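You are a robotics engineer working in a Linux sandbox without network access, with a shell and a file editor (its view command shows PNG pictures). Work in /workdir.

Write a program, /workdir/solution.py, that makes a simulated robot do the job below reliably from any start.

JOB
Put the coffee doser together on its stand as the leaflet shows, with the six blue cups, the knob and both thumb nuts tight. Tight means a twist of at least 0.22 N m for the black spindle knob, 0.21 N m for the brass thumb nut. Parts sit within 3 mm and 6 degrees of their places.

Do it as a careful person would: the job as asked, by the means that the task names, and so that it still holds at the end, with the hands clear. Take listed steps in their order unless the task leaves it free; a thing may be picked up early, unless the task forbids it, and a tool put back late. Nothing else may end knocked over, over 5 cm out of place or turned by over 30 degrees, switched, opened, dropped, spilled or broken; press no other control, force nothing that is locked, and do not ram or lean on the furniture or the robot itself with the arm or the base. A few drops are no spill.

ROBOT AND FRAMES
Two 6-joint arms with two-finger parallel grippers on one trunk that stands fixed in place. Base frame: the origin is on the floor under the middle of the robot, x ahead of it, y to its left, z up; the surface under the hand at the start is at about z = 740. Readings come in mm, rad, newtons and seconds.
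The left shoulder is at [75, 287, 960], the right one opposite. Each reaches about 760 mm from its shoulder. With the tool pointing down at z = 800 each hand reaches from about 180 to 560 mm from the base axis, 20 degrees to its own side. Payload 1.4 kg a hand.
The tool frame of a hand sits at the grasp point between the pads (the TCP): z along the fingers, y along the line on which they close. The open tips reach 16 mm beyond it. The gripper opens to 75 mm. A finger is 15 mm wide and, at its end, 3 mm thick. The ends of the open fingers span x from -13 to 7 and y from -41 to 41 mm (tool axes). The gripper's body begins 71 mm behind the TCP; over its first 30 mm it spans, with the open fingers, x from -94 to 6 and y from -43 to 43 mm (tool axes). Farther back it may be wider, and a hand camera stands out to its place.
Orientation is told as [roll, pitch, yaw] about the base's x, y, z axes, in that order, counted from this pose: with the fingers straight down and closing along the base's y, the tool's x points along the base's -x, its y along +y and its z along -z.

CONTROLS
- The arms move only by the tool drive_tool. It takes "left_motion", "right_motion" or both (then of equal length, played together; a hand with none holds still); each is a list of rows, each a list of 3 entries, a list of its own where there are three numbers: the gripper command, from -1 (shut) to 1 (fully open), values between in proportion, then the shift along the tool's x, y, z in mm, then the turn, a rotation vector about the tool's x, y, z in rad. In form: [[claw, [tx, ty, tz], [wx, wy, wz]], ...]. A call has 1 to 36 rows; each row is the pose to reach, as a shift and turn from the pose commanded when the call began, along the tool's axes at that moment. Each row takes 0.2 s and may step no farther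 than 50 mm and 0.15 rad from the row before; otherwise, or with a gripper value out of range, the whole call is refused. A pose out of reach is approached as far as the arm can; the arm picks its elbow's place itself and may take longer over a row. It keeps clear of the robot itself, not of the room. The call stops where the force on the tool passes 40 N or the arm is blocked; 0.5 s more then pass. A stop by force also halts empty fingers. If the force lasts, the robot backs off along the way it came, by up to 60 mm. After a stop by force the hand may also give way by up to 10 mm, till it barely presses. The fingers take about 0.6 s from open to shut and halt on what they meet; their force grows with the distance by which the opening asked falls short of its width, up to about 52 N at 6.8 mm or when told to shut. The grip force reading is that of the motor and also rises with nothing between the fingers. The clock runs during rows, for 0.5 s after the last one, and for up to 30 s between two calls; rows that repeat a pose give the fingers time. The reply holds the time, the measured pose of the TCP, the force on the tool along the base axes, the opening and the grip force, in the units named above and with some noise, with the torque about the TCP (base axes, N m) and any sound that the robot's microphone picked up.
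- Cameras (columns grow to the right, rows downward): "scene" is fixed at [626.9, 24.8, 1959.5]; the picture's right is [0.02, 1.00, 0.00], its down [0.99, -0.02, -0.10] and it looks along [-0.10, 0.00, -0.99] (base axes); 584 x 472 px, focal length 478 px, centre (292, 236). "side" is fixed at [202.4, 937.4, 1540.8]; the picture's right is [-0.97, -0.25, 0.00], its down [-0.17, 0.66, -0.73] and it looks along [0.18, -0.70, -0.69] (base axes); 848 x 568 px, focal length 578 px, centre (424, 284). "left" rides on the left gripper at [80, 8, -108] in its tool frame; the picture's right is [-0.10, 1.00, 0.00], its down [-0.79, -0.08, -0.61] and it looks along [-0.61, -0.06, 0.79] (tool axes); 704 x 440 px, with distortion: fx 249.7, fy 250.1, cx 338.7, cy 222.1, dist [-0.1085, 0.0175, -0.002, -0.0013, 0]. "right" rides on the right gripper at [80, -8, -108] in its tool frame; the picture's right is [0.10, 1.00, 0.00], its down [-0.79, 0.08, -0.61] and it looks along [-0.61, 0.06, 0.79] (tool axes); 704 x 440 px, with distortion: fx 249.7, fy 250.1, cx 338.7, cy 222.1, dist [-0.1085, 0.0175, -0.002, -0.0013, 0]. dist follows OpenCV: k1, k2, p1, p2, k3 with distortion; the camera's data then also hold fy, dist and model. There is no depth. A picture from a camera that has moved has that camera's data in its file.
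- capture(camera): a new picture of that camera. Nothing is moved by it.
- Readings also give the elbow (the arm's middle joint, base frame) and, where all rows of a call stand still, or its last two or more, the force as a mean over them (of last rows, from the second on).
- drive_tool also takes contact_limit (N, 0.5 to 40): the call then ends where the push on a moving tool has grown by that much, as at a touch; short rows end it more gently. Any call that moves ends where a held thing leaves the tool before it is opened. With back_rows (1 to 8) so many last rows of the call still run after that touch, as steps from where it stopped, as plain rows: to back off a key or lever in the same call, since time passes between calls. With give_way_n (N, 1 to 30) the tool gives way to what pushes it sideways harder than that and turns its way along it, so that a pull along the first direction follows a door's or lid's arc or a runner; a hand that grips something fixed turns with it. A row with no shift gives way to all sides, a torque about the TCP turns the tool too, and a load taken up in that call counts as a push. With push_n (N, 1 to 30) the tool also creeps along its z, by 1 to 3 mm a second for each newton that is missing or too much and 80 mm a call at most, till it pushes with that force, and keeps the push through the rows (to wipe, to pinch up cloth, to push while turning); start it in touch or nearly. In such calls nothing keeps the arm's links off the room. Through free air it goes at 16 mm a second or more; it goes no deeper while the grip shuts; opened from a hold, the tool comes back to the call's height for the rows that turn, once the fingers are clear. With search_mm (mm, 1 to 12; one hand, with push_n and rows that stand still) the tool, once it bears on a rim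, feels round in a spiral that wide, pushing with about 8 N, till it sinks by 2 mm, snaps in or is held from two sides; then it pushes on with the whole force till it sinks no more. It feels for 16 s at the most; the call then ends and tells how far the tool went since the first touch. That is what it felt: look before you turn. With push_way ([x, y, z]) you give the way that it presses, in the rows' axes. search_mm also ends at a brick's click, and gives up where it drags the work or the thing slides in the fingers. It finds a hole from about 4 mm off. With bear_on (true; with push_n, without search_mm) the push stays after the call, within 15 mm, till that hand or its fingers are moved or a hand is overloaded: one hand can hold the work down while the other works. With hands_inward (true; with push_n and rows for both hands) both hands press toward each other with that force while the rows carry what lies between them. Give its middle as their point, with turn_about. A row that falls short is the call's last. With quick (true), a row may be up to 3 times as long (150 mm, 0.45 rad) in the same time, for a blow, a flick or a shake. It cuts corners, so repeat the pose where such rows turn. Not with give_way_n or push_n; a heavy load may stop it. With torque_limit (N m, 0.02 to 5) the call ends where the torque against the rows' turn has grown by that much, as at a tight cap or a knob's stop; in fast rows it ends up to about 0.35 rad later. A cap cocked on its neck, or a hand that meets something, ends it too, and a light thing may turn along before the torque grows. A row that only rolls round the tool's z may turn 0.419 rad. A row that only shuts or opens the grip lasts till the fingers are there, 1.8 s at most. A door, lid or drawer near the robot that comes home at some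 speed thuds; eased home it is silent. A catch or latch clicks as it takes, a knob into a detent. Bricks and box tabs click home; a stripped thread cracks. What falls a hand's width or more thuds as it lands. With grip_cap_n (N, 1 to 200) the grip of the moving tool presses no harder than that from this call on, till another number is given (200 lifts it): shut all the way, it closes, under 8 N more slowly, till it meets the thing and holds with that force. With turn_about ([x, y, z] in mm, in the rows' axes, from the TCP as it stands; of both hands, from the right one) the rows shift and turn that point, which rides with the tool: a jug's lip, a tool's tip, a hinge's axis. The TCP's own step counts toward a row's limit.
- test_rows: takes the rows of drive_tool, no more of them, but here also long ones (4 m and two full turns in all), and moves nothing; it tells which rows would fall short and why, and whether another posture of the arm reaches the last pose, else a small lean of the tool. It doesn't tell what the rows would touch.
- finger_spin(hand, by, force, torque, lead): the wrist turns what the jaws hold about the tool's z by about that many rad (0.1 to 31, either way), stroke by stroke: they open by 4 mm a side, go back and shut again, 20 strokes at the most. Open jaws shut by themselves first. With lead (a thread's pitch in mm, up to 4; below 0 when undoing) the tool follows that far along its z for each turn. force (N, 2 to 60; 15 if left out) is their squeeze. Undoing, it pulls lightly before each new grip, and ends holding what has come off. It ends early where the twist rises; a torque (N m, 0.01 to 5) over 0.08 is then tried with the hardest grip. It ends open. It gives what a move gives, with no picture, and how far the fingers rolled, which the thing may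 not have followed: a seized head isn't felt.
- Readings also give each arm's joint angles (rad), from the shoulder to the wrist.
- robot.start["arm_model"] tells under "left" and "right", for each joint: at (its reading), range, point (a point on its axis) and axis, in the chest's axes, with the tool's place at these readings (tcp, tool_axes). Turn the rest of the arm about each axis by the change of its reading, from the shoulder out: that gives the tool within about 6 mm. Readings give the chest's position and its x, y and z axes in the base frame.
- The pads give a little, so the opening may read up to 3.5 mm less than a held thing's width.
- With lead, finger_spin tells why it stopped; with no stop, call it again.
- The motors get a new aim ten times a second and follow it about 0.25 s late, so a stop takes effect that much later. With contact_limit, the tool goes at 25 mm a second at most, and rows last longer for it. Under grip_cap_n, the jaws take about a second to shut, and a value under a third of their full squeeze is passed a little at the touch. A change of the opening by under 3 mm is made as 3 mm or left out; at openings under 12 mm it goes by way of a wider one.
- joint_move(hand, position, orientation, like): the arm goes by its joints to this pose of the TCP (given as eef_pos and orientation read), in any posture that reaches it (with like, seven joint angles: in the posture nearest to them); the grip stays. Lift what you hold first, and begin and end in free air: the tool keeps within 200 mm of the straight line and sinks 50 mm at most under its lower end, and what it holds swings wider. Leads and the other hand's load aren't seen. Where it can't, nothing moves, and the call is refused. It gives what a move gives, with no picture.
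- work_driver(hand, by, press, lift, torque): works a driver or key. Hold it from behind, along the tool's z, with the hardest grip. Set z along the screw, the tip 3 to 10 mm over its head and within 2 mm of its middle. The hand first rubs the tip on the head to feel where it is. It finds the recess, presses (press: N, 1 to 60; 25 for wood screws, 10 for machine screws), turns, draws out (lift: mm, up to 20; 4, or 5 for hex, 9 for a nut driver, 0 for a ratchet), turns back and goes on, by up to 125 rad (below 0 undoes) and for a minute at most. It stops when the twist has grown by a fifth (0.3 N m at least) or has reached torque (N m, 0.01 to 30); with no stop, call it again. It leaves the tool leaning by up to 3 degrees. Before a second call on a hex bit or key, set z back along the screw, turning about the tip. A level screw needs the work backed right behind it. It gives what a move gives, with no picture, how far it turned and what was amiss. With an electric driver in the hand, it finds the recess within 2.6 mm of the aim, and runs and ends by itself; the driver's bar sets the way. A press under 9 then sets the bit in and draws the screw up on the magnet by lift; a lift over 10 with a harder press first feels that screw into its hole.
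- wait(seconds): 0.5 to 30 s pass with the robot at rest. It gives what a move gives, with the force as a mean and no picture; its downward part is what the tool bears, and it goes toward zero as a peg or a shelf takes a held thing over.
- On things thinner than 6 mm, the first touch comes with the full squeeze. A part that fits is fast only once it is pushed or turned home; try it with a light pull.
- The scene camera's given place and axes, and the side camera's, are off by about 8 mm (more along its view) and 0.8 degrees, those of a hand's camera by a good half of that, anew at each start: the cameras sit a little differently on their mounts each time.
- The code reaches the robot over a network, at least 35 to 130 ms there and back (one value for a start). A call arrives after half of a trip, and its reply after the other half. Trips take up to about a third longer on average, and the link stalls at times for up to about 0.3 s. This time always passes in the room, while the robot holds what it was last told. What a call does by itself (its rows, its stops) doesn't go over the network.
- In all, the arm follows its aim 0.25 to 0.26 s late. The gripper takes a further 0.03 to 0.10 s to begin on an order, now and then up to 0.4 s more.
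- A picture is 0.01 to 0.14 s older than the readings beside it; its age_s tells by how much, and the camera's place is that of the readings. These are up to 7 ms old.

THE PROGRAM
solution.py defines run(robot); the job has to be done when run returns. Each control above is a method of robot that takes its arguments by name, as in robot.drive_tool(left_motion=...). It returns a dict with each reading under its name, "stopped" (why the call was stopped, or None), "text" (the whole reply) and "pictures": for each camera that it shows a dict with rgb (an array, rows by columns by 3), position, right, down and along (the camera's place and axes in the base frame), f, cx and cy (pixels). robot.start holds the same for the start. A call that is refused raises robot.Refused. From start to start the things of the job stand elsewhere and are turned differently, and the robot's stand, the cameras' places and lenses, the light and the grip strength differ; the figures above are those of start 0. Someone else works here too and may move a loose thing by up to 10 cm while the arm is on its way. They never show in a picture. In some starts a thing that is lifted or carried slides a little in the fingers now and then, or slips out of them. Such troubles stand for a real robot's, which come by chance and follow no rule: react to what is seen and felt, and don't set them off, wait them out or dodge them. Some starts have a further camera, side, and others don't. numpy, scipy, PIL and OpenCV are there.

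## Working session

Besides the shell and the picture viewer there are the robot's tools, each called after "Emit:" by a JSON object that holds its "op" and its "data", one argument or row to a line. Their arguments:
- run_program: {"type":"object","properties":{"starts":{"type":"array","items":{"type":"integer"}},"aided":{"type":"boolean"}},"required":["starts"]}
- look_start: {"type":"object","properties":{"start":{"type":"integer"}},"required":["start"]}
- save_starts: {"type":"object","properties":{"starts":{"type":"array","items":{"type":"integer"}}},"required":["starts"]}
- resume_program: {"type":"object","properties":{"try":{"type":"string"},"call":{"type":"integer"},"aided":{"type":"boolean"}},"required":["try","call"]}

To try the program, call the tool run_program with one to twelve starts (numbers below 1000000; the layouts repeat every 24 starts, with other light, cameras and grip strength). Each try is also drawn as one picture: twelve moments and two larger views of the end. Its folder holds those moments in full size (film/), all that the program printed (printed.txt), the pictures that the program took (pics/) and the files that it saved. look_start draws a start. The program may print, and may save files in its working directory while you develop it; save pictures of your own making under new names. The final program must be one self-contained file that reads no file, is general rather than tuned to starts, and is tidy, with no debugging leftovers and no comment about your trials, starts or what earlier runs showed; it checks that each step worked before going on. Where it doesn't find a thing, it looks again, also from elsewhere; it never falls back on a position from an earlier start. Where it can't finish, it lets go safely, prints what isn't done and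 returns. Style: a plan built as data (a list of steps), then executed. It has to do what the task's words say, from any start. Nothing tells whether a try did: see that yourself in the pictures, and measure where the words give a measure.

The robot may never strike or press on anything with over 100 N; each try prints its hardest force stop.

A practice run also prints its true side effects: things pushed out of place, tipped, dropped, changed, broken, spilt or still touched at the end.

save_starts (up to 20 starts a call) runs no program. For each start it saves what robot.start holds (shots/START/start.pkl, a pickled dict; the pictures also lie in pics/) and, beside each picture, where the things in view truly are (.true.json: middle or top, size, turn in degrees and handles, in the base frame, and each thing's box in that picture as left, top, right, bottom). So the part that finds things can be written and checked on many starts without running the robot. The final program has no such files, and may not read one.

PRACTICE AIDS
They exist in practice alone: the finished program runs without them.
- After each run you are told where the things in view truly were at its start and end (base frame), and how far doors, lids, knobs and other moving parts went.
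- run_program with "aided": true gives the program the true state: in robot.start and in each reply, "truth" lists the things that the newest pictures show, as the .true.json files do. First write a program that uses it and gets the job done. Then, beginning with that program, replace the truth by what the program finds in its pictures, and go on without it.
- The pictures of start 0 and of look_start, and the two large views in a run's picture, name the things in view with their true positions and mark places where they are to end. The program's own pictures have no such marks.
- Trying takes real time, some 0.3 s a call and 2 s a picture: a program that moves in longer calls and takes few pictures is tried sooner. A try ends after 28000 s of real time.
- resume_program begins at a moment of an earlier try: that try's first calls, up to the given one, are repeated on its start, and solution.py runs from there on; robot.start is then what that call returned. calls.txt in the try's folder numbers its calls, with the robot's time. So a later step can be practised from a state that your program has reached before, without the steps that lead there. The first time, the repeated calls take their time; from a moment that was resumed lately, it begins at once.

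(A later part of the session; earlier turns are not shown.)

```bash
cd /workdir; cat src/h_skills.py src/i_handling.py
```

```text
# ---------------------------------------------------------------- getting about and getting ready

def parking_pose(arm):
    return shift(*shoulder(arm.side)) @ turn(2, arm.side * 83 * DEG) @ shift(260, 0, 70) @ pointing(0, 12 * DEG)


def parked(arm):
    return norm(origin(arm.pose()) - origin(parking_pose(arm))) < 60


def park(bench, arm):
    if not parked(arm):
        arm.drive(route(arm, parking_pose(arm), bench.things))


def travel(bench, arm, goal):
    for other in bench.arms:
        if other is not arm:
            park(bench, other)
    arm.drive(route(arm, goal, bench.things))


def stand_back(bench):
    """Takes both arms out of the scene camera's way."""
    for arm in bench.arms:
        park(bench, arm)


def hunt(bench):
    """Looks for what is missing with the scene camera, then with the hands' cameras from over the table."""
    stand_back(bench)
    bench.survey()
    for arm, yaw in product(bench.arms[::-1], (-15, -50, 20)):
        if set(bench.missing()) <= {'leaflet', 'holder'}:
            return
        arm.opening = OPEN
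        pose = upright(*shoulder(arm.side), arm.side * yaw * DEG) @ shift(400, 0, 50) @ pointing(0, 12 * DEG)
        travel(bench, arm, within_reach(arm, pose, 0.75))
        x, y, _ = origin(pose)
        bench.take_stock(bench.look(arm), (max(x - 250, 170), x + 380, y - 300, y + 300))


def calibrate(bench, arm):
    """Looks at the stand from several postures, to learn where the camera sits and how the arm's readings err."""
    stand = origin(bench.one('stand').pose)
    towards = np.arctan2(*(stand - shoulder(arm.side))[1::-1])
    for i, (ahead, aside, height, yaw, lean) in enumerate([
            (-30, 0, 250, 0, 12), (-40, 90, 200, -35, 30), (-130, 0, 150, 0, 35), (-40, -90, 200, 35, 30),
            (-150, -120, 130, 50, 8), (-150, 120, 130, -50, 8), (20, 0, 190, 0, 42)]):
        pose = upright(*stand, towards) @ shift(ahead, aside, height) @ pointing(yaw * DEG, lean * DEG)
        travel(bench, arm, within_reach(arm, pose, 0.75 if i else 0.92))
        view = None
        if i == 0:
            arm.rest(1.5)
            view = bench.hand_view(arm)
            arm.mount = view.mount = find_mount(view, arm.mount)
            view.pose = arm.pose() @ arm.mount
            print('   mount', between(nominal_mount(arm.side), arm.mount) * [1, 1, 1, 1e3, 1e3, 1e3])  #dbg
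        view = bench.look(arm, view=view)
        if i == 0:
            bench.table_colours[arm.hand] = view.measure_table(bench.things)


def prepare(bench):
    for arm in bench.arms:
        park(bench, arm)
        arm.anchor()
    bench.survey()
    if not bench.all('stand'):
        raise Trouble('the stand is nowhere to be seen')
    for arm in bench.arms[::-1]:
        calibrate(bench, arm)
    bench.one('trunk').pose = shift(*np.mean([arm.flaws[24:26] for arm in bench.arms], 0))
    hunt(bench)
    DEBUG.save(bench, 'ready')  #dbg


# ---------------------------------------------------------------- taking and placing

SLANTS = np.array([0, 4, 8, 12, 16, 20]) * DEG
NO_PUSH = np.zeros(6)
STOP_COST = 3.0


def raised(T, height):
    return shift(z=height) @ T


def part_pose(arm):
    return arm.pose() @ inv(arm.hold)


def misfit(arm, goal):
    return between(goal, part_pose(arm))


def over(thing, hold, height):
    """The tool's pose with the fingertips so high over the part's top, or so far out of the hopper's mouth."""
    way = thing.pose[:3, 2] if thing.name == 'hopper' else UP
    return shift(*way * (thing.high - GRIPS[thing.name].tip + height)) @ thing.pose @ hold


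def confirm(bench, view, thing):
    """Makes sure that the part and its neighbours stand where they are thought to."""
    for other in bench.things:
        near = norm(other.middle() - thing.middle()) < 70 + other.reach + thing.reach
        needed = FAIR if other is thing else FAINT
        if other.state == 'loose' and near and bench.seek_near(view, other) < needed and bench.denials(other) < 2:
            bench.denied.append(other)
            bench.things.remove(other)
            raise Trouble(f'the {other.name} is not where it was')


def reach_for(bench, thing, arm, hold):
    """Brings the open fingers round the part."""
    grip, before = GRIPS[thing.name], thing.pose
    arm.opening = min(grip.width + grip.room + 16, OPEN)
    travel(bench, arm, within_reach(arm, over(thing, hold, 30)))
    confirm(bench, bench.look(arm), thing)
    thing.turn_like(before)
    above = within_reach(arm, over(thing, hold, 4), TAUT)
    path = [*arm.line(above, 12), *arm.line(raised(thing.pose @ hold, 1.5), 7, above)]
    arm.drive(path, grip.width + grip.room + 4)
    bench.look(arm, {thing: spread(1, 1, 0, 0, 0, 0.02)} if thing.state == 'loose' else None)
    thing.turn_like(before)
    arm.settle(thing.pose @ hold, apply(inv(hold), [(0, 0, grip.tip)])[0], 1.0, 3)
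    print('   settle', between(arm.pose(), thing.pose @ hold) * [1, 1, 1, 1e3, 1e3, 1e3])  #dbg


def take_hold(bench, thing, arm, hold):
    grip = GRIPS[thing.name]
    reach_for(bench, thing, arm, hold)
    arm.set_fingers(0.0)
    print('   gap', arm.gap, arm.reply[arm.hand + '_grasp_force'])  #dbg
    if abs(arm.gap - grip.width + 1) > 5:
        raise Trouble(f'the fingers have missed the {thing.name}')
    thing.state, arm.held, arm.hold, arm.least_gap = 'held', thing, inv(thing.pose) @ arm.pose(), arm.gap - 6
    bench.look(arm)
    print('   hold', between(hold, arm.hold) * [1, 1, 1, 1e3, 1e3, 1e3])  #dbg
    arm.load = grip.mass


def pick(bench, grasp):
    thing, arm = grasp.thing, grasp.arm
    print('** pick', thing.name, origin(thing.pose), arm.hand, 'cost %.1f lean %.0f yaw %.0f -> %.0f' % (grasp.cost, np.degrees(np.arccos(-grasp.hold[2, 2])), wrap(yaw_of(thing.pose @ grasp.hold @ DOWN)) / DEG, wrap(yaw_of(grasp.goal @ grasp.hold @ DOWN)) / DEG), origin(grasp.hold), 'to', origin(grasp.goal), 'tilt %.0f -> %.0f t %.0f' % (tilt_of(thing.pose) / DEG, tilt_of(grasp.goal) / DEG, bench.robot.t))  #dbg
    take_hold(bench, thing, arm, grasp.hold)
    thing.source = thing.pose
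    arm.drive(way_up(arm, 45, bench.things))


def bring(bench, arm, goal, mouth):
    """Carries the held part to just above the level, `mouth` mm over its goal, where it first meets something."""
    hold = arm.hold  #dbg
    travel(bench, arm, within_reach(arm, raised(goal, mouth + 18) @ arm.hold, 0.55))
    bench.look(arm)
    view = DEBUG.view  #dbg
    if bench.shows(view, arm.held) < 1.7: print('   NOT SHOWN')  #dbg
    arm.drive(arm.line(raised(goal, mouth + 4) @ arm.hold, 5))
    bench.look(arm)
    print('   slid', between(hold, arm.hold) * [1, 1, 1, 1e3, 1e3, 1e3])  #dbg


def wiggle(arm, part, radius, twist, force, rows=20):
    """Presses the held part down while it circles round this pose and turns to and fro."""
    u = np.arange(1, rows + 1) / rows
    a, size = 2 * np.pi * u * rows / 8, np.minimum(1.3 * u + 0.2, 1) * (u < 0.95)
    poses = shift(radius * size * np.cos(a), radius * size * np.sin(a)) @ part @ turn(2, twist * size * np.sin(0.7 * a))
    arm.drive(arm.joints_for(poses @ arm.hold), wrench=[0, 0, -force, 0, 0, 0])


def lower(bench, arm, goal, mouth, twist, within):
    """Lowers the held part into its place.  Where it hangs, it is wiggled, or lifted and set down a little aside."""
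    facing = turn(2, yaw_of(arm.pose() @ DOWN))[:2, :2]
    aside, stuck, miss = np.zeros(2), 0, misfit(arm, goal)
    lowest = miss[2]
    while stuck < 18:
        level = max(miss[2] - (7 if miss[2] > mouth - 3 else 9), -3)
        target = shift(*aside) @ goal @ turn(2, twist * np.sin(2.1 * stuck) * min(stuck / 4, 1))
        arm.drive(arm.line(raised(target, level) @ arm.hold, 3, raised(target, miss[2]) @ arm.hold), wrench=NO_PUSH)
        short = misfit(arm, goal)[2] > max(level + 4, within)
        if short:
            bench.look(arm)
        miss = misfit(arm, goal)
        print('   stuck' if short else '   at', stuck, miss * [1, 1, 1, 1e3, 1e3, 1e3], aside, arm.reply[arm.hand + '_ft_force'], arm.gap)  #dbg
        if miss[2] < within:
            return
        engaged = miss[2] < mouth - 3
        if miss[2] < lowest - 2.5:
            lowest, aside = miss[2], np.clip(0.6 * miss[:2], -2, 2) if short and engaged else aside * (0.5 if engaged else 1)
            continue
        stuck += 1
        if stuck % 3 == 2:
            wiggle(arm, raised(goal, miss[2] - 1), 2.0 + 0.15 * stuck, twist, 1.5)
            miss, height = misfit(arm, goal), miss[2]
            if miss[2] < height - 2:
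                continue
        spiral = np.sqrt(stuck - 1) * facing @ [1.2 * np.cos(2.4 * stuck), 0.7 * np.sin(2.4 * stuck)]
        aside = 0.4 * spiral if engaged else spiral - np.clip(0.4 * (miss[:2] - aside), -1.2, 1.2)
        arm.drive(arm.line(shift(*aside, miss[2] + 3) @ goal @ arm.hold, 3), wrench=NO_PUSH)
        miss = misfit(arm, goal)
    arm.drive(arm.line(raised(goal, mouth + 15) @ arm.hold, 5), wrench=NO_PUSH)
    raise Trouble(f'the {arm.held.name} does not go in')


def let_go(arm, state):
    """Opens the fingers and draws them off the part."""
    thing, hold, grip = arm.held, arm.hold, GRIPS[arm.held.name]
    arm.load = 0.0
    arm.drive([arm.q], rest=0)
    thing.pose, thing.state, arm.held = part_pose(arm), state, None
    arm.set_fingers(grip.width + grip.room + 2)
    arm.drive(arm.line(within_reach(arm, over(thing, hold, 25), TAUT), 10))


def set_down(bench, arm, place):
    thing = arm.held
    bring(bench, arm, place, 4)
    arm.drive(arm.line(raised(place, -2.5) @ arm.hold, 2.5), wrench=NO_PUSH)
    print('   down', misfit(arm, place) * [1, 1, 1, 1e3, 1e3, 1e3])  #dbg
    let_go(arm, 'loose')
    thing.pose = upright(*origin(thing.pose)[:2], TABLE, yaw_of(thing.pose))
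    bench.look(arm)


def slanted(goal, mouth, slant):
    """Where a part that is out of reach when level is let go: tipped toward the robot, just caught on its rods."""
    return raised(goal, mouth - 8) @ turn(0, -slant) if slant else goal


def move_aside(bench, part, ghosts=()):
    """Puts the part somewhere else on the table, if a hand can."""
    stand_back(bench)
    stop = best_stopover(bench, part, pick_costs(bench, part, bench.things), away=160, ghosts=ghosts)
    if stop.cost < np.inf:
        pick(bench, stop)
        set_down(bench, stop.arm, stop.goal)


def free_up(bench, part, ghosts=()):
    """Moves a neighbour away if that makes the part much easier to get at."""
    limit = least(pick_costs(bench, part, bench.things)) - 2 * STOP_COST
    for other in bench.others(part) if limit > 0 else ():
        if other.state == 'loose' and other.name in GRIPS and norm(other.middle() - part.middle()) < 200 + other.size:
            if least(pick_costs(bench, part, bench.others(other))) < limit:
                return move_aside(bench, other, ghosts)


def loose_parts(bench, name):
    if bench.gone(bench.overview()) or not bench.all(name, 'loose'):
        hunt(bench)
    if not bench.all(name, 'loose'):
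        raise Trouble(f'the {name} is nowhere to be seen')
    return bench.all(name, 'loose')


def fetch(bench, name, goal, mouth):
    """Picks up such a part in a hold that serves at the goal, after a stop on the table if that is better."""
    for stops_left in (2, 1, 0):
        at_start = {part: pick_costs(bench, part, bench.things) for part in loose_parts(bench, name)}
        part, grasps, at_goal = min(at_start, key=lambda part: least(at_start[part])), [], {}
        if stops_left and least(at_start[part]) == np.inf:
            free_up(bench, part)
            continue
        things = bench.others(part) if len(at_start) == 1 else bench.things
        for slant, arm in product(SLANTS if name == 'bridge' else [0], bench.arms):
            end, own = slanted(goal, mouth, slant), hold_costs(arm, name)
            costs = place_costs(arm, name, end, things, (8 if slant else mouth) + 8, own < np.inf) + slant / (2.5 * DEG)
            grasps += [best_grasp(part, arm, at_start[part][arm], costs, end, like_turns(name)) for part in at_start]
            costs = (turned_costs(costs) + like_turns(name)[:, None, None, None]).min(0) + own
            at_goal[arm] = np.minimum(costs, at_goal.get(arm, np.inf))
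        grasp = min(grasps, key=cost_of)
        if stops_left and least(at_start[part]) + least(at_goal) + STOP_COST + 2 < grasp.cost:
            stand_back(bench)
            stop = best_stopover(bench, part, at_start[part], at_goal)
            print('   direct %.1f stop %.1f' % (grasp.cost, stop.cost))  #dbg
            if stop.cost + STOP_COST < grasp.cost:
                pick(bench, stop)
                set_down(bench, stop.arm, stop.goal)
                continue
        if grasp.cost == np.inf:
            raise Trouble(f'no hand can take the {name} to its place')
        pick(bench, grasp)
        return grasp


def sits_right(bench, arm, thing, goal, step):
    """Measures where the part that was let go has come to rest, and tells whether that is its place."""
    thing.pose = goal
    view = bench.look(arm, {thing: spread(0.7, 0.7, 1.5, 0.01, 0.01, 0.02)})
    bench.search_for(view, thing, goal, spread(1.5, 1.5, 4 + step.mouth / 4, 0.04, 0.04, 0.02))
    miss = between(goal, thing.pose)
    print('   end', miss * [1, 1, 1, 1e3, 1e3, 1e3], bench.shows(view, thing), DEBUG.truth(bench, thing.name)[:6])  #dbg
    return norm(miss[:2]) < 2.5 and miss[2] < step.within + 1.5 and tilt_of(thing.pose) < 4 * DEG


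def put_on(bench, step):
    """Puts a part on the stand, and takes hold of it again if it doesn't come to sit right."""
    goal = bench.one('stand').pose @ step.place
    grasp = fetch(bench, step.part, goal, step.mouth)
    arm, thing, level = grasp.arm, grasp.thing, tilt_of(grasp.goal) < DEG
    mouth = step.mouth if level else 8
    bring(bench, arm, grasp.goal, mouth)
    for again in range(3):
        if again:
            take_hold(bench, thing, arm, grasp.hold)
        lower(bench, arm, grasp.goal, mouth, step.twist * DEG, step.within if level else 3.5)
        let_go(arm, 'placed')
        if sits_right(bench, arm, thing, grasp.goal if level else goal @ turn(2, yaw_of(inv(goal) @ grasp.goal)), step):
            return
    raise Trouble(f'the {thing.name} does not sit right')
```

```bash
cd /workdir; cat src/j_screwing.py src/k_plan.py; cat dev/build.py dev/debug.py tmp/full.py tmp/common.py
```

```text
# ---------------------------------------------------------------- screwing

PITCH = {'knob': 1.5, 'nut': 1.25}
TWIST = 0.40        # N m as read: what is aimed at, since the joints' friction shows in the readings
TIGHT = 0.30        # N m as read: what has to be reached at least


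def best_stroke(bench, thing, seat):
    """The arm, the hold and the first and last yaw for long and easy strokes."""
    strokes = []
    for arm in bench.arms:
        costs = (hold_costs(arm, thing.name) + place_costs(arm, thing.name, seat, bench.others(thing), 15))[:, 0]
        for steps in range(2, 14):
            runs = np.array([np.roll(costs, k, -1) for k in range(steps + 1)])
            total = (runs.max(0) + runs.mean(0)) / 2 + 60 / steps
            lean, first = np.unravel_index(total.argmin(), total.shape)
            strokes.append((total.min(), arm, holds_of(thing.name)[lean, 0, 0], YAWS[first], YAWS[first] - steps * YAWS[1]))
    cost, *stroke = min(strokes, key=lambda stroke: stroke[0])
    print('** stroke', stroke[0].hand, 'cost %.1f lean %.0f' % (cost, np.degrees(np.arccos(-stroke[1][2, 2]))), np.array(stroke[2:]) / DEG, 't', bench.robot.t)  #dbg
    if cost == np.inf:
        raise Trouble(f'no hand can turn the {thing.name}')
    return stroke


class Screwing:
    """Turns a knob or nut down stroke by stroke, about its own axis, with the hand leaning as its reach needs."""

    def __init__(self, bench, thing, seat):
        self.bench, self.thing, self.seat, self.grip = bench, thing, seat, GRIPS[thing.name]
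        self.arm, self.hold, self.first, self.last = best_stroke(bench, thing, seat)
        self.height = max(between(seat, thing.pose)[2], 0)

    def tool(self, yaw, height):
        return self.seat @ upright(0, 0, height, yaw) @ self.hold

    def yaw(self):
        middle = (self.first + self.last) / 2
        return middle + wrap(yaw_of(inv(self.seat) @ self.arm.pose() @ inv(self.hold)) - middle)

    def swing(self, start, end, step, drop=0.0):
        """The path of readings from one yaw to another, at about `step` rad a row."""
        u = eased(int(abs(end - start) / step) + 2)
        return self.arm.joints_for(self.tool(start + (end - start) * u, self.height - drop * u))

    def measure(self):
        self.thing.pose = raised(self.seat, self.height)
        self.bench.look(self.arm, {self.thing: spread(0.3, 0.3, 1.0, 0.005, 0.005, 0)})
        print('   height %.1f seen' % self.height, between(self.seat, self.thing.pose)[:3], misfit_tool(self))  #dbg
        self.height = max(between(self.seat, self.thing.pose)[2], 0)

    def turn_down(self):
        """One stroke.  Tells whether it met resistance."""
        lead = PITCH[self.thing.name] / (2 * np.pi)
        path = self.swing(self.first, self.last, 0.06 if self.height < 1.3 else 0.1, lead * (self.first - self.last))
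        try:
            self.arm.drive(path, 0.0, [0, 0, -1, 0, 0, 0], rest=0, torque_limit=0.2)
            met = False
        except Trouble as e:
            print('   met', e)  #dbg
            met = True
        print('   stroke yaw %.0f gap %.1f' % (self.yaw() / DEG, self.arm.gap), self.arm.reply[self.arm.hand + '_ft_force'], self.arm.reply[self.arm.hand + '_moment'], misfit_tool(self))  #dbg
        if self.arm.gap < self.grip.width - 7:
            raise Trouble(f'the fingers have missed the {self.thing.name}')
        self.height = max(self.height - lead * (self.first - self.yaw()), 0)
        return met

    def go_back(self):
        self.arm.drive(self.swing(self.yaw(), self.first, 0.1), self.grip.width + self.grip.room + 2, rest=1)

    def tighten(self):
        """Turns on in small steps.  Gives the twist that both the reading and the wrist's give have shown twice."""
        arm, twists = self.arm, [0.0]
        arm.set_fingers(0.0)
        for yaw in np.arange(self.first, self.last, -2.5 * DEG)[1:25]:
            arm.drive(arm.joints_for(self.tool(yaw, self.height)[None]), wrench=NO_PUSH, rest=3)
            wound = STIFFNESS[5] * (abs(arm.aim - arm.q - arm.bias)[5] - 2 * FRICTION[5])
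            twists = sorted(twists + [min(arm.reply[arm.hand + '_moment'][2], wound)])
            print('   twist', arm.reply[arm.hand + '_moment'][2], '%.2f yaw %.1f' % (wound, (self.yaw() - self.first) / DEG), (arm.aim - arm.q) * 1e3, arm.bias * 1e3, arm.gap)  #dbg
            if twists[-2] > TWIST or (len(twists) > 9 and twists[-1] < 0.15):
                break
        arm.drive([arm.q], wrench=NO_PUSH, rest=0)
        return twists[-2]

    def run(self):
        self.thing.pose = raised(self.seat, self.height)
        reach_for(self.bench, self.thing, self.arm, turn(2, self.first) @ self.hold)
        for count in range(1, int(12 * 2 * np.pi / (self.first - self.last))):
            met = self.turn_down()
            self.go_back()
            if met or count % 4 == 0:
                self.measure()
            if met and self.tighten() > TIGHT:
                break
            if met:
                self.go_back()
        else:
            raise Trouble(f'the {self.thing.name} does not get tight')
        self.arm.set_fingers(self.grip.width + self.grip.room + 2)
        self.measure()
        self.arm.drive(way_up(self.arm, 45, self.bench.things))
        self.arm.anchor()
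        if self.height > 2.5:
            raise Trouble(f'the {self.thing.name} is stuck above its seat')


def misfit_tool(s): return between(s.tool(s.yaw(), s.height), s.arm.pose()) * [1, 1, 1, 1e3, 1e3, 1e3]  #dbg
def screw_down(bench, step):
    seat = bench.one('stand').pose @ step.place
    thing = min(bench.all(step.part, 'placed'), key=lambda thing: norm(thing.middle() - origin(seat)))
    Screwing(bench, thing, seat).run()
    print('   tight', DEBUG.truth(bench, thing.name))  #dbg


# ---------------------------------------------------------------- the plan

def make_room(bench, _):
    """Moves those parts aside that would be hard to get at once the doser has grown."""
    ghosts = [Thing(step.part, bench.one('stand').pose @ step.place) for step in PLAN if step.action is put_on]
    order = [ghost.name for ghost in ghosts]

    def cost_in_turn(part):
        before = ghosts[:order.index(part.name) + order.count(part.name) - 1]
        left = [thing for thing in bench.things if thing.name not in order[:len(before) + 1]]
        return least(pick_costs(bench, part, before + left))

    for part in [thing for thing in bench.things if thing.name in order]:
        if cost_in_turn(part) > STOP_COST + 2:
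            free_up(bench, part, ghosts)
            if cost_in_turn(part) > least(pick_costs(bench, part, bench.things)) + STOP_COST:
                move_aside(bench, part, ghosts)


# place: where the part is to end, in the stand's frame.  mouth: how far over that it first meets something.
# twist: by how many degrees it is turned to and fro where it hangs.  within: how near its place it has to get.
Step = namedtuple('Step', 'action part place mouth twist within', defaults=(0, 0, 1.2))
PLAN = [
    Step(make_room, 'parts', None),
    Step(put_on, 'plate', upright(0, 0, 45), 84, 2),
    Step(put_on, 'rotor', upright(0, 0, 55), 74, 4),
    *[Step(put_on, 'cup', upright(*pocket, 55), 8) for pocket in POCKETS[[0, 1, 5, 2, 4, 3]]],
    Step(put_on, 'disc', upright(0, 0, 91), 38, 4),
    *[Step(put_on, 'spacer', upright(*post, 58), 70) for post in POSTS],
    Step(put_on, 'knob', upright(0, 0, 121), 8, 0, 4),
    Step(screw_down, 'knob', upright(0, 0, 115)),
    Step(put_on, 'bridge', upright(52, 0, 103, 90 * DEG), 25, 0.5),
    *[step for post in POSTS for step in (Step(put_on, 'nut', upright(*post, 121), 7, 0, 3),
                                          Step(screw_down, 'nut', upright(*post, 115)))],
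    Step(put_on, 'hopper', upright(52, 0, 102), 13, 0, 2),
    Step(put_on, 'lid', upright(52, 0, 179), 7, 0, 2),
]


def recover(bench):
    """Gets both hands empty and out of the way."""
    for arm in bench.arms:
        if arm.held and not arm.grips():
            bench.things.remove(arm.held)
            arm.held, arm.load = None, 0.0
        if arm.opening == 0 and not arm.held:
            arm.set_fingers(min(arm.gap + 12, OPEN))
        if arm.pose()[2, 3] < TABLE + 230:
            arm.drive(way_up(arm, 90 if arm.held else 45, bench.things))
        arm.anchor()
        if arm.held:
            put_aside(bench, arm)
    stand_back(bench)


def put_aside(bench, arm):
    """Sets the held part down on a free spot, or else where it came from."""
    thing = arm.held
    thing.pose = part_pose(arm)
    hold = between(holds_of(thing.name), arm.hold)
    distance = norm(hold[..., :3]) + 100 * norm(hold[..., 3:])
    stop = best_stopover(bench, thing, {arm: np.where(distance == distance.min(), 0, np.inf)})
    set_down(bench, arm, stop.goal if stop.cost < np.inf else thing.source)


def attempt(bench, action, *arguments):
    """Tries an action a few times and tells whether it has worked."""
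    for count in range(6):
        try:
            if count:
                recover(bench)
                hunt(bench)
            action(bench, *arguments)
            return True
        except Trouble as trouble:
            print('Trouble:', trouble)
    return False


def run(robot):
    bench, steps = Bench(robot), list(PLAN)
    if attempt(bench, prepare):
        while steps and attempt(bench, steps[0].action, steps[0]):
            steps.pop(0)
            DEBUG.save(bench, 's%02d' % (len(PLAN) - len(steps)))  #dbg
    attempt(bench, recover)
    for step in steps:
        print('Not done:', step.action.__name__.replace('_', ' '), 'the', step.part)
import sys,glob
src=''.join(open(f).read() for f in sorted(glob.glob('/workdir/src/*.py')))
for extra in sys.argv[1:]: src+='\n\n'+open(extra).read()
open('/workdir/solution.py','w').write(src)
compile(src,'solution.py','exec')
import pickle,os,time,sys
np.set_printoptions(precision=1,suppress=True,linewidth=200)
class Counting:
    def __init__(s,robot): s._r=robot; s.n=0; s.start=robot.start; s.Refused=robot.Refused; s.truth=None; s.t=0
    def __getattr__(s,k):
        f=getattr(s._r,k)
        def g(**kw):
            s.n+=1; r=f(**kw)
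            if r.get('truth'): s.truth=r['truth']
            s.t=r.get('t',s.t)
            if k=='capture': s.pic=r['pictures'][kw['camera']]
            t=r.get('text','')
            odd=[l for l in t.split('\n') if l and not l.startswith(('t:','left_','right_','chest')) and 'joints allow' not in l]
            if odd and k!='capture': print('   [%d %s] %s'%(s.n,k,' | '.join(odd)[:400]))
            return r
        return g
class Debug:
    looks=[];drives=[]
    def drive(s,arm,start,path,wrench):
        s.drives.append(dict(n=arm.robot.n,hand=arm.hand,start=start,path=path,q=arm.q,aim=arm.aim,drag=arm.drag,load=arm.load,bias=arm.bias,wrench=wrench,F=np.r_[arm.reply[arm.hand+'_ft_force'],arm.reply[arm.hand+'_moment']],held=arm.held and arm.held.name))
        pickle.dump(s.drives,open('drives.pkl','wb'))
    def look(s,bench,arm,view,predicted):
        r=bench.robot; d=between(predicted,view.pose); s.view=view
        sup=' '.join('%s%.2f'%(t.name[:3],v.mean()) for t,v in view.support.items() if t.state!='loose' or norm(t.middle()-origin(arm.pose()))<100)
        print('   look#%d %s d'%(r.n,arm.hand[0]),d[:3],d[3:]*1e3,sup)
        s.looks.append(dict(n=r.n,hand=arm.hand,pose=view.pose,mount=arm.mount,gap=arm.gap,q=arm.q,load=arm.load,things=[(t.name,t.pose,t.state) for t in bench.things],pic={k:v for k,v in r.pic.items() if k!='rgb'},truth=r.truth))
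        pickle.dump(s.looks,open('looks.pkl','wb'))
    def truth(s,bench,name):
        return [(t['centre'],t['yaw'],t['tilt']) for t in (bench.robot.truth or []) if name in t['name']]
    def save(s,bench,tag):
        robot=bench.robot
        bench.robot=None
        for a in bench.arms: a.robot=None
        try:
            import copyreg
            st=dict(things=[(t.name,t.pose,t.state) for t in bench.things],tc=bench.table_colours,denied=[(t.name,t.pose) for t in bench.denied],arms=[{k:(bench.things.index(v) if k=='held' and v else v) for k,v in a.__dict__.items() if k not in('reply','robot')} for a in bench.arms],n=robot.n)
            pickle.dump(st,open('state_%s.pkl'%tag,'wb')); print('== state',tag,'call',robot.n,'t',robot.t)
        finally:
            bench.robot=robot
            for a in bench.arms: a.robot=robot
    def load(s,bench,st):
        bench.things=[]
        for n,p,state in st['things']:
            if n=='spindle': continue
            if n=='platform': n='trunk'
            t=Thing(n,p);t.state=state;bench.things.append(t)
        bench.table_colours=st['tc']; bench.denied=[Thing(*d) for d in st.get('denied',[])]
        for a,d in zip(bench.arms,st['arms']):
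            a.__dict__.update(d)
            if d['held'] is not None: a.held=bench.things[d['held']]
        bench.robot.n=st['n']
DEBUG=Debug()
_run=run
def run(robot):
    import traceback
    out=sys.stdout; sys.stdout=open('log.txt','w',buffering=1); r=Counting(robot); t0=time.process_time()
    try: _run(r)
    except Exception: traceback.print_exc(file=sys.stdout); raise
    finally:
        print('END t',r.t,'calls',r.n,'cpu',time.process_time()-t0); sys.stdout=out
        print(''.join(l for l in open('log.txt') if l.startswith(('Trouble','Not done','END')))[:900])
def grab(bench,thing,goal,mouth):
    g=choose(bench,thing,goal,mouth+20)
    print('**',thing.name,g.arm.hand,'cost %.1f lean %.0f yaw %.0f -> %.0f'%(g.cost,np.degrees(np.arccos(-g.hold[2,2])),wrap(yaw_of(thing.pose@g.hold@DOWN))/DEG,wrap(yaw_of(g.goal@g.hold@DOWN))/DEG))
    pick(bench,thing,g); bring(bench,g.arm,g.goal,mouth); return g
def fit(bench,thing,goal,mouth,twist=0):
    g=grab(bench,thing,goal,mouth); lower(bench,g.arm,g.goal,twist); let_go(bench,g.arm,'placed')
    thing.pose=goal
    bench.look(g.arm); print('   end',between(goal,thing.pose)*[1,1,1,1e3,1e3,1e3],DEBUG.truth(bench,thing.name)[:6])

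def resume(robot,run,tag):
    bench=Bench(Counting(robot)); DEBUG.load(bench,pickle.load(open('/workdir/runs/%s/state_%s.pkl'%(run,tag),'rb'))); return bench
```

```bash
cd /workdir; grep -n -E "Trouble|\*\* pick|== state" runs/038_start204/log.txt | cut -c1-220 | tail -50
```

```text
32:== state ready call 40 t 121.8
33:== state s01 call 40 t 121.8
34:** pick plate [603.6 226.9 740. ] left cost 1.2 lean 40 yaw -11 -> -31 [-6.1  3.5 26.9] to [557.8 -17.3 785. ] tilt 0 -> 0 t 122
78:== state s02 call 94 t 225.1
79:** pick rotor [391.4 229.2 740. ] left cost 1.3 lean 40 yaw -28 -> -21 [-0.5  3.  28.4] to [557.8 -17.3 795. ] tilt 0 -> 0 t 225
112:== state s03 call 131 t 286.3
113:** pick cup [330.7 -64.6 740. ] left cost 3.3 lean 44 yaw -50 -> -11 [-5.   5.9 41. ] to [609.8 -18.4 795. ] tilt 0 -> 0 t 286
131:== state s04 call 156 t 332.9
132:** pick cup [ 336.8 -304.5  740. ] left cost 2.2 lean 50 yaw -60 -> -31 [-2.3  3.9 30.2] to [584.8  27.2 795. ] tilt 0 -> 0 t 333
147:== state s05 call 178 t 373.7
148:** pick cup [ 498.5 -481.   740. ] right cost 1.1 lean 35 yaw -20 -> 29 [-3.5  1.3 31.9] to [582.8 -62.9 795. ] tilt 0 -> 0 t 374
167:== state s06 call 205 t 430.4
168:** pick cup [ 421.5 -432.3  740. ] right cost 1.1 lean 35 yaw -20 -> 29 [-3.5  1.3 31.9] to [532.8  28.3 795. ] tilt 0 -> 0 t 430
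184:== state s07 call 225 t 468.6
185:** pick cup [ 473.1 -350.8  740. ] right cost 0.6 lean 30 yaw -10 -> 29 [-3.4  0.6 32.3] to [530.8 -61.7 795. ] tilt 0 -> 0 t 469
200:== state s08 call 245 t 505.2
201:** pick cup [ 691.4 -214.7  740. ] right cost 2.4 lean 47 yaw -10 -> 29 [-4.3  0.8 30.6] to [505.8 -16.1 795. ] tilt 0 -> 0 t 505
219:== state s09 call 269 t 548.3
220:** pick disc [473.7 427.8 740. ] left cost 1.3 lean 40 yaw 25 -> -31 [-4.8  2.7 23.9] to [557.8 -17.3 831. ] tilt 0 -> 0 t 548
238:== state s10 call 294 t 597.4
239:** pick spacer [330.1  15.4 740. ] left cost 1.3 lean 40 yaw -50 -> -31 [-1.4  1.6 34.4] to [612.   78.6 798. ] tilt 0 -> 0 t 597
269:== state s11 call 331 t 662.6
270:** pick spacer [330.  115.4 740. ] right cost 1.3 lean 40 yaw 59 -> 29 [-1.1 -1.8 34.4] to [ 607.7 -115.4  798. ] tilt 0 -> 0 t 663
291:== state s12 call 361 t 724.9
292:** pick knob [407.3 -96.6 740. ] left cost 1.2 lean 40 yaw -50 -> -31 [-3.6  4.3 21.4] to [557.8 -17.3 861. ] tilt 0 -> 0 t 725
305:== state s13 call 381 t 769.2
371:== state s14 call 464 t 1157.3
372:** pick bridge [ 528.5 -188.8  740. ] right cost 11.3 lean 55 yaw -1 -> 95 [-40.6   0.3  16.9] to [609.8 -18.4 860. ] tilt 0 -> 8 t 1157
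429:Trouble: the bridge does not go in
443:** pick bridge [268.5  86.3 740. ] right cost 11.1 lean 54 yaw 91 -> 95 [-40.5   0.4  17.1] to [609.8 -18.4 860. ] tilt 0 -> 8 t 1388
451:Trouble: the fingers have missed the bridge
452:** pick bridge [260.   83.9 740. ] right cost 11.4 lean 47 yaw 90 -> 96 [-39.9   0.4  17.7] to [609.8 -18.4 860. ] tilt 0 -> 12 t 1426
459:Trouble: the fingers have missed the bridge
464:** pick bridge [268.1  90.3 740. ] right cost 11.1 lean 54 yaw 91 -> 95 [-40.5   0.4  17.1] to [609.8 -18.4 860. ] tilt 0 -> 8 t 1475
472:Trouble: the fingers have missed the bridge
473:** pick bridge [259.7  78.6 740. ] right cost 11.4 lean 47 yaw 91 -> 96 [-39.9   0.4  17.7] to [609.8 -18.4 860. ] tilt 0 -> 12 t 1511
481:Trouble: the fingers have missed the bridge
486:** pick bridge [267.8  58.1 740. ] right cost 11.2 lean 54 yaw 91 -> 95 [-40.5   0.4  17.1] to [609.8 -18.4 860. ] tilt 0 -> 8 t 1561
494:Trouble: the fingers have missed the bridge
```

```bash
cd /workdir; grep -n -E "Trouble|\*\* pick|== state" runs/038_start210/log.txt | cut -c1-220 | tail -40; cat tmp/off.py tmp/v1.py
```

```text
32:== state ready call 39 t 119.8
33:** pick knob [707.   79.2 740. ] left cost 29.5 lean 55 yaw -27 -> 33 [-7.9  4.  28.7] to [375. 530. 740.] tilt 0 -> 0 t 120
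36:Trouble: the left arm was stopped: stopped in row 19 (left hand): the arm was blocked; the commanded pose is now the measured one
41:Trouble: the left arm was stopped: stopped in row 7 (left hand): the force on the tool passed its limit at 40 N (the readings are from after the stop); the commanded pose is now the measured one
48:** pick knob [706.9  80.4 740. ] left cost 33.8 lean 55 yaw -20 -> 40 [-8.3  3.  28.7] to [375. 530. 740.] tilt 0 -> 0 t 196
58:Trouble: a move of the left arm was refused: row 1 steps farther than a row can; nothing moved
67:== state s01 call 70 t 278.4
68:** pick plate [634.5 322.  740. ] left cost 1.4 lean 40 yaw -11 -> -30 [-6.1  3.5 26.9] to [573.3  55.4 785. ] tilt 0 -> 0 t 278
116:== state s02 call 99 t 343.3
117:** pick rotor [430.8 254.7 740. ] left cost 1.1 lean 40 yaw -12 -> -20 [-2.9  1.1 28.4] to [573.3  55.4 795. ] tilt 0 -> 0 t 343
169:== state s03 call 130 t 396.9
170:** pick cup [379.5 -24.7 740. ] left cost 3.2 lean 44 yaw -40 -> -10 [-5.9  5.  41. ] to [625.3  55.7 795. ] tilt 0 -> 0 t 397
199:== state s04 call 150 t 436.6
200:** pick cup [ 419.4 -120.7  740. ] left cost 1.2 lean 35 yaw -50 -> -30 [-2.4  2.9 31.9] to [599.1 100.6 795. ] tilt 0 -> 0 t 437
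225:== state s05 call 169 t 473.3
226:** pick cup [ 492.8 -320.8  740. ] right cost 1.4 lean 40 yaw 0 -> 40 [-4.   0.  31.4] to [599.6  10.5 795. ] tilt 0 -> 0 t 473
255:== state s06 call 190 t 521.5
256:** pick cup [ 580.1 -408.   740. ] right cost 1.7 lean 44 yaw -20 -> 30 [-4.   1.5 31. ] to [547.1 100.3 795. ] tilt 0 -> 0 t 522
288:== state s07 call 213 t 566.4
289:** pick cup [ 426.6 -407.6  740. ] right cost 0.8 lean 30 yaw -20 -> 30 [-3.2  1.2 32.3] to [547.6  10.2 795. ] tilt 0 -> 0 t 566
319:== state s08 call 235 t 608.8
320:** pick cup [ 355.6 -289.3  740. ] right cost 1.3 lean 30 yaw -0 -> 30 [-3.4  0.  32.3] to [521.3  55.1 795. ] tilt 0 -> 0 t 609
346:== state s09 call 254 t 645.7
347:** pick disc [532.9 463.  740. ] left cost 1.2 lean 35 yaw 22 -> -30 [-4.4  2.5 24.4] to [573.3  55.4 831. ] tilt 0 -> 0 t 646
354:Trouble: the disc is not where it was
361:** pick disc [528.3 369.3 740. ] left cost 1.2 lean 35 yaw 19 -> -30 [-4.4  2.5 24.4] to [573.3  55.4 831. ] tilt 0 -> 0 t 672
393:== state s10 call 287 t 712.4
394:** pick spacer [445.7  73.3 740. ] left cost 1.4 lean 40 yaw -30 -> -20 [-1.8  1.1 34.4] to [624.8 152.7 798. ] tilt 0 -> 0 t 712
437:== state s11 call 314 t 761.6
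438:** pick spacer [408.3 127.6 740. ] right cost 1.6 lean 44 yaw 50 -> 30 [-1.4 -1.7 34. ] to [625.9 -41.3 798. ] tilt 0 -> 0 t 762
485:== state s12 call 344 t 823.5
486:Trouble: no hand can take the knob to its place
493:Trouble: no hand can take the knob to its place
497:Trouble: no hand can take the knob to its place
501:Trouble: no hand can take the knob to its place
505:Trouble: no hand can take the knob to its place
509:Trouble: no hand can take the knob to its place
exec(open('/workdir/dev/lib.py').read())
exec(open('/workdir/dev/debug.py').read())
np.set_printoptions(precision=2,suppress=True,linewidth=190)
class Fake:
    def __init__(s,start=0): s.start=pickle.load(open(f'/workdir/shots/{start}/start.pkl','rb')); s.n=0
def load(run,tag):
    b=Bench(Fake()); DEBUG.load(b,pickle.load(open(glob.glob('/workdir/runs/%s*/state_%s.pkl'%(run,tag))[0],'rb'))); return b
from PIL import Image
def views(run):
    d=glob.glob('/workdir/runs/%s*'%run)[0]
    looks=pickle.load(open(d+'/looks.pkl','rb'))
    files={}
    for f in sorted(glob.glob(d+'/pics/*.json')):
        if 'true' in f: continue
        j=json.load(open(f)); files[tuple(np.round(j['position'],1))]=f[:-5]+'.png'
    for L in looks:
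        f=files.get(tuple(np.round(L['pic']['position'],1)))
        if not f: continue
        v=View({**L['pic'],'rgb':np.array(Image.open(f).convert('RGB'))}); v.pose=L['pose']; v.mount=L['mount']; v.gap=L['gap']
        th=[]
        for n,p,s in L['things']:
            if n=='spindle': continue
            if n=='platform': n='trunk'
            t=Thing(n,p);t.state=s;th.append(t)
        v.table_colour=v.measure_table(th); v.n=L['n']; v.L=L
        yield v,th
def rigid(A,B):
    a,b=A.mean(0),B.mean(0); H=(A-a).T@(B-b); t=np.arctan2(H[0,1]-H[1,0],H[0,0]+H[1,1]); R=turn(2,t)[:2,:2]; return lambda P:(P-a)@R.T+b
def compare(things,s):
    T=truth(s); pairs=[]
    for n,c,yaw in T:
        t=min([t for t in things if t.name==n],key=lambda t:norm(origin(t.pose)[:2]-c[:2])); pairs.append((n,c,yaw,t))
    f=rigid(np.array([origin(p[3].pose)[:2] for p in pairs]),np.array([p[1][:2] for p in pairs]))
    return [(n,norm(f(origin(t.pose)[:2])-c[:2]),wrap(yaw_of(t.pose)-(yaw+90*(n!='bridge'))*DEG,t.kind.period)/DEG if t.kind.period else 0) for n,c,yaw,t in pairs]
exec(open('/workdir/tmp/off.py').read())
run=sys.argv[1]; want=[int(a) for a in sys.argv[2].split(',')]; sc=float(sys.argv[3]) if len(sys.argv)>3 else 1.2
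crop=eval(sys.argv[4]) if len(sys.argv)>4 else None
ims=[]
for v,th in views(run):
    if v.n in want: ims.append(draw(v,[t for t in th if t.name not in('platform','leaflet')],sc,crop))
n=2 if len(ims)>1 else 1
while len(ims)%n: ims.append(0*ims[0])
Image.fromarray(np.vstack([np.hstack(ims[i:i+n]) for i in range(0,len(ims),n)])).save('/workdir/tmp/a.png')
```

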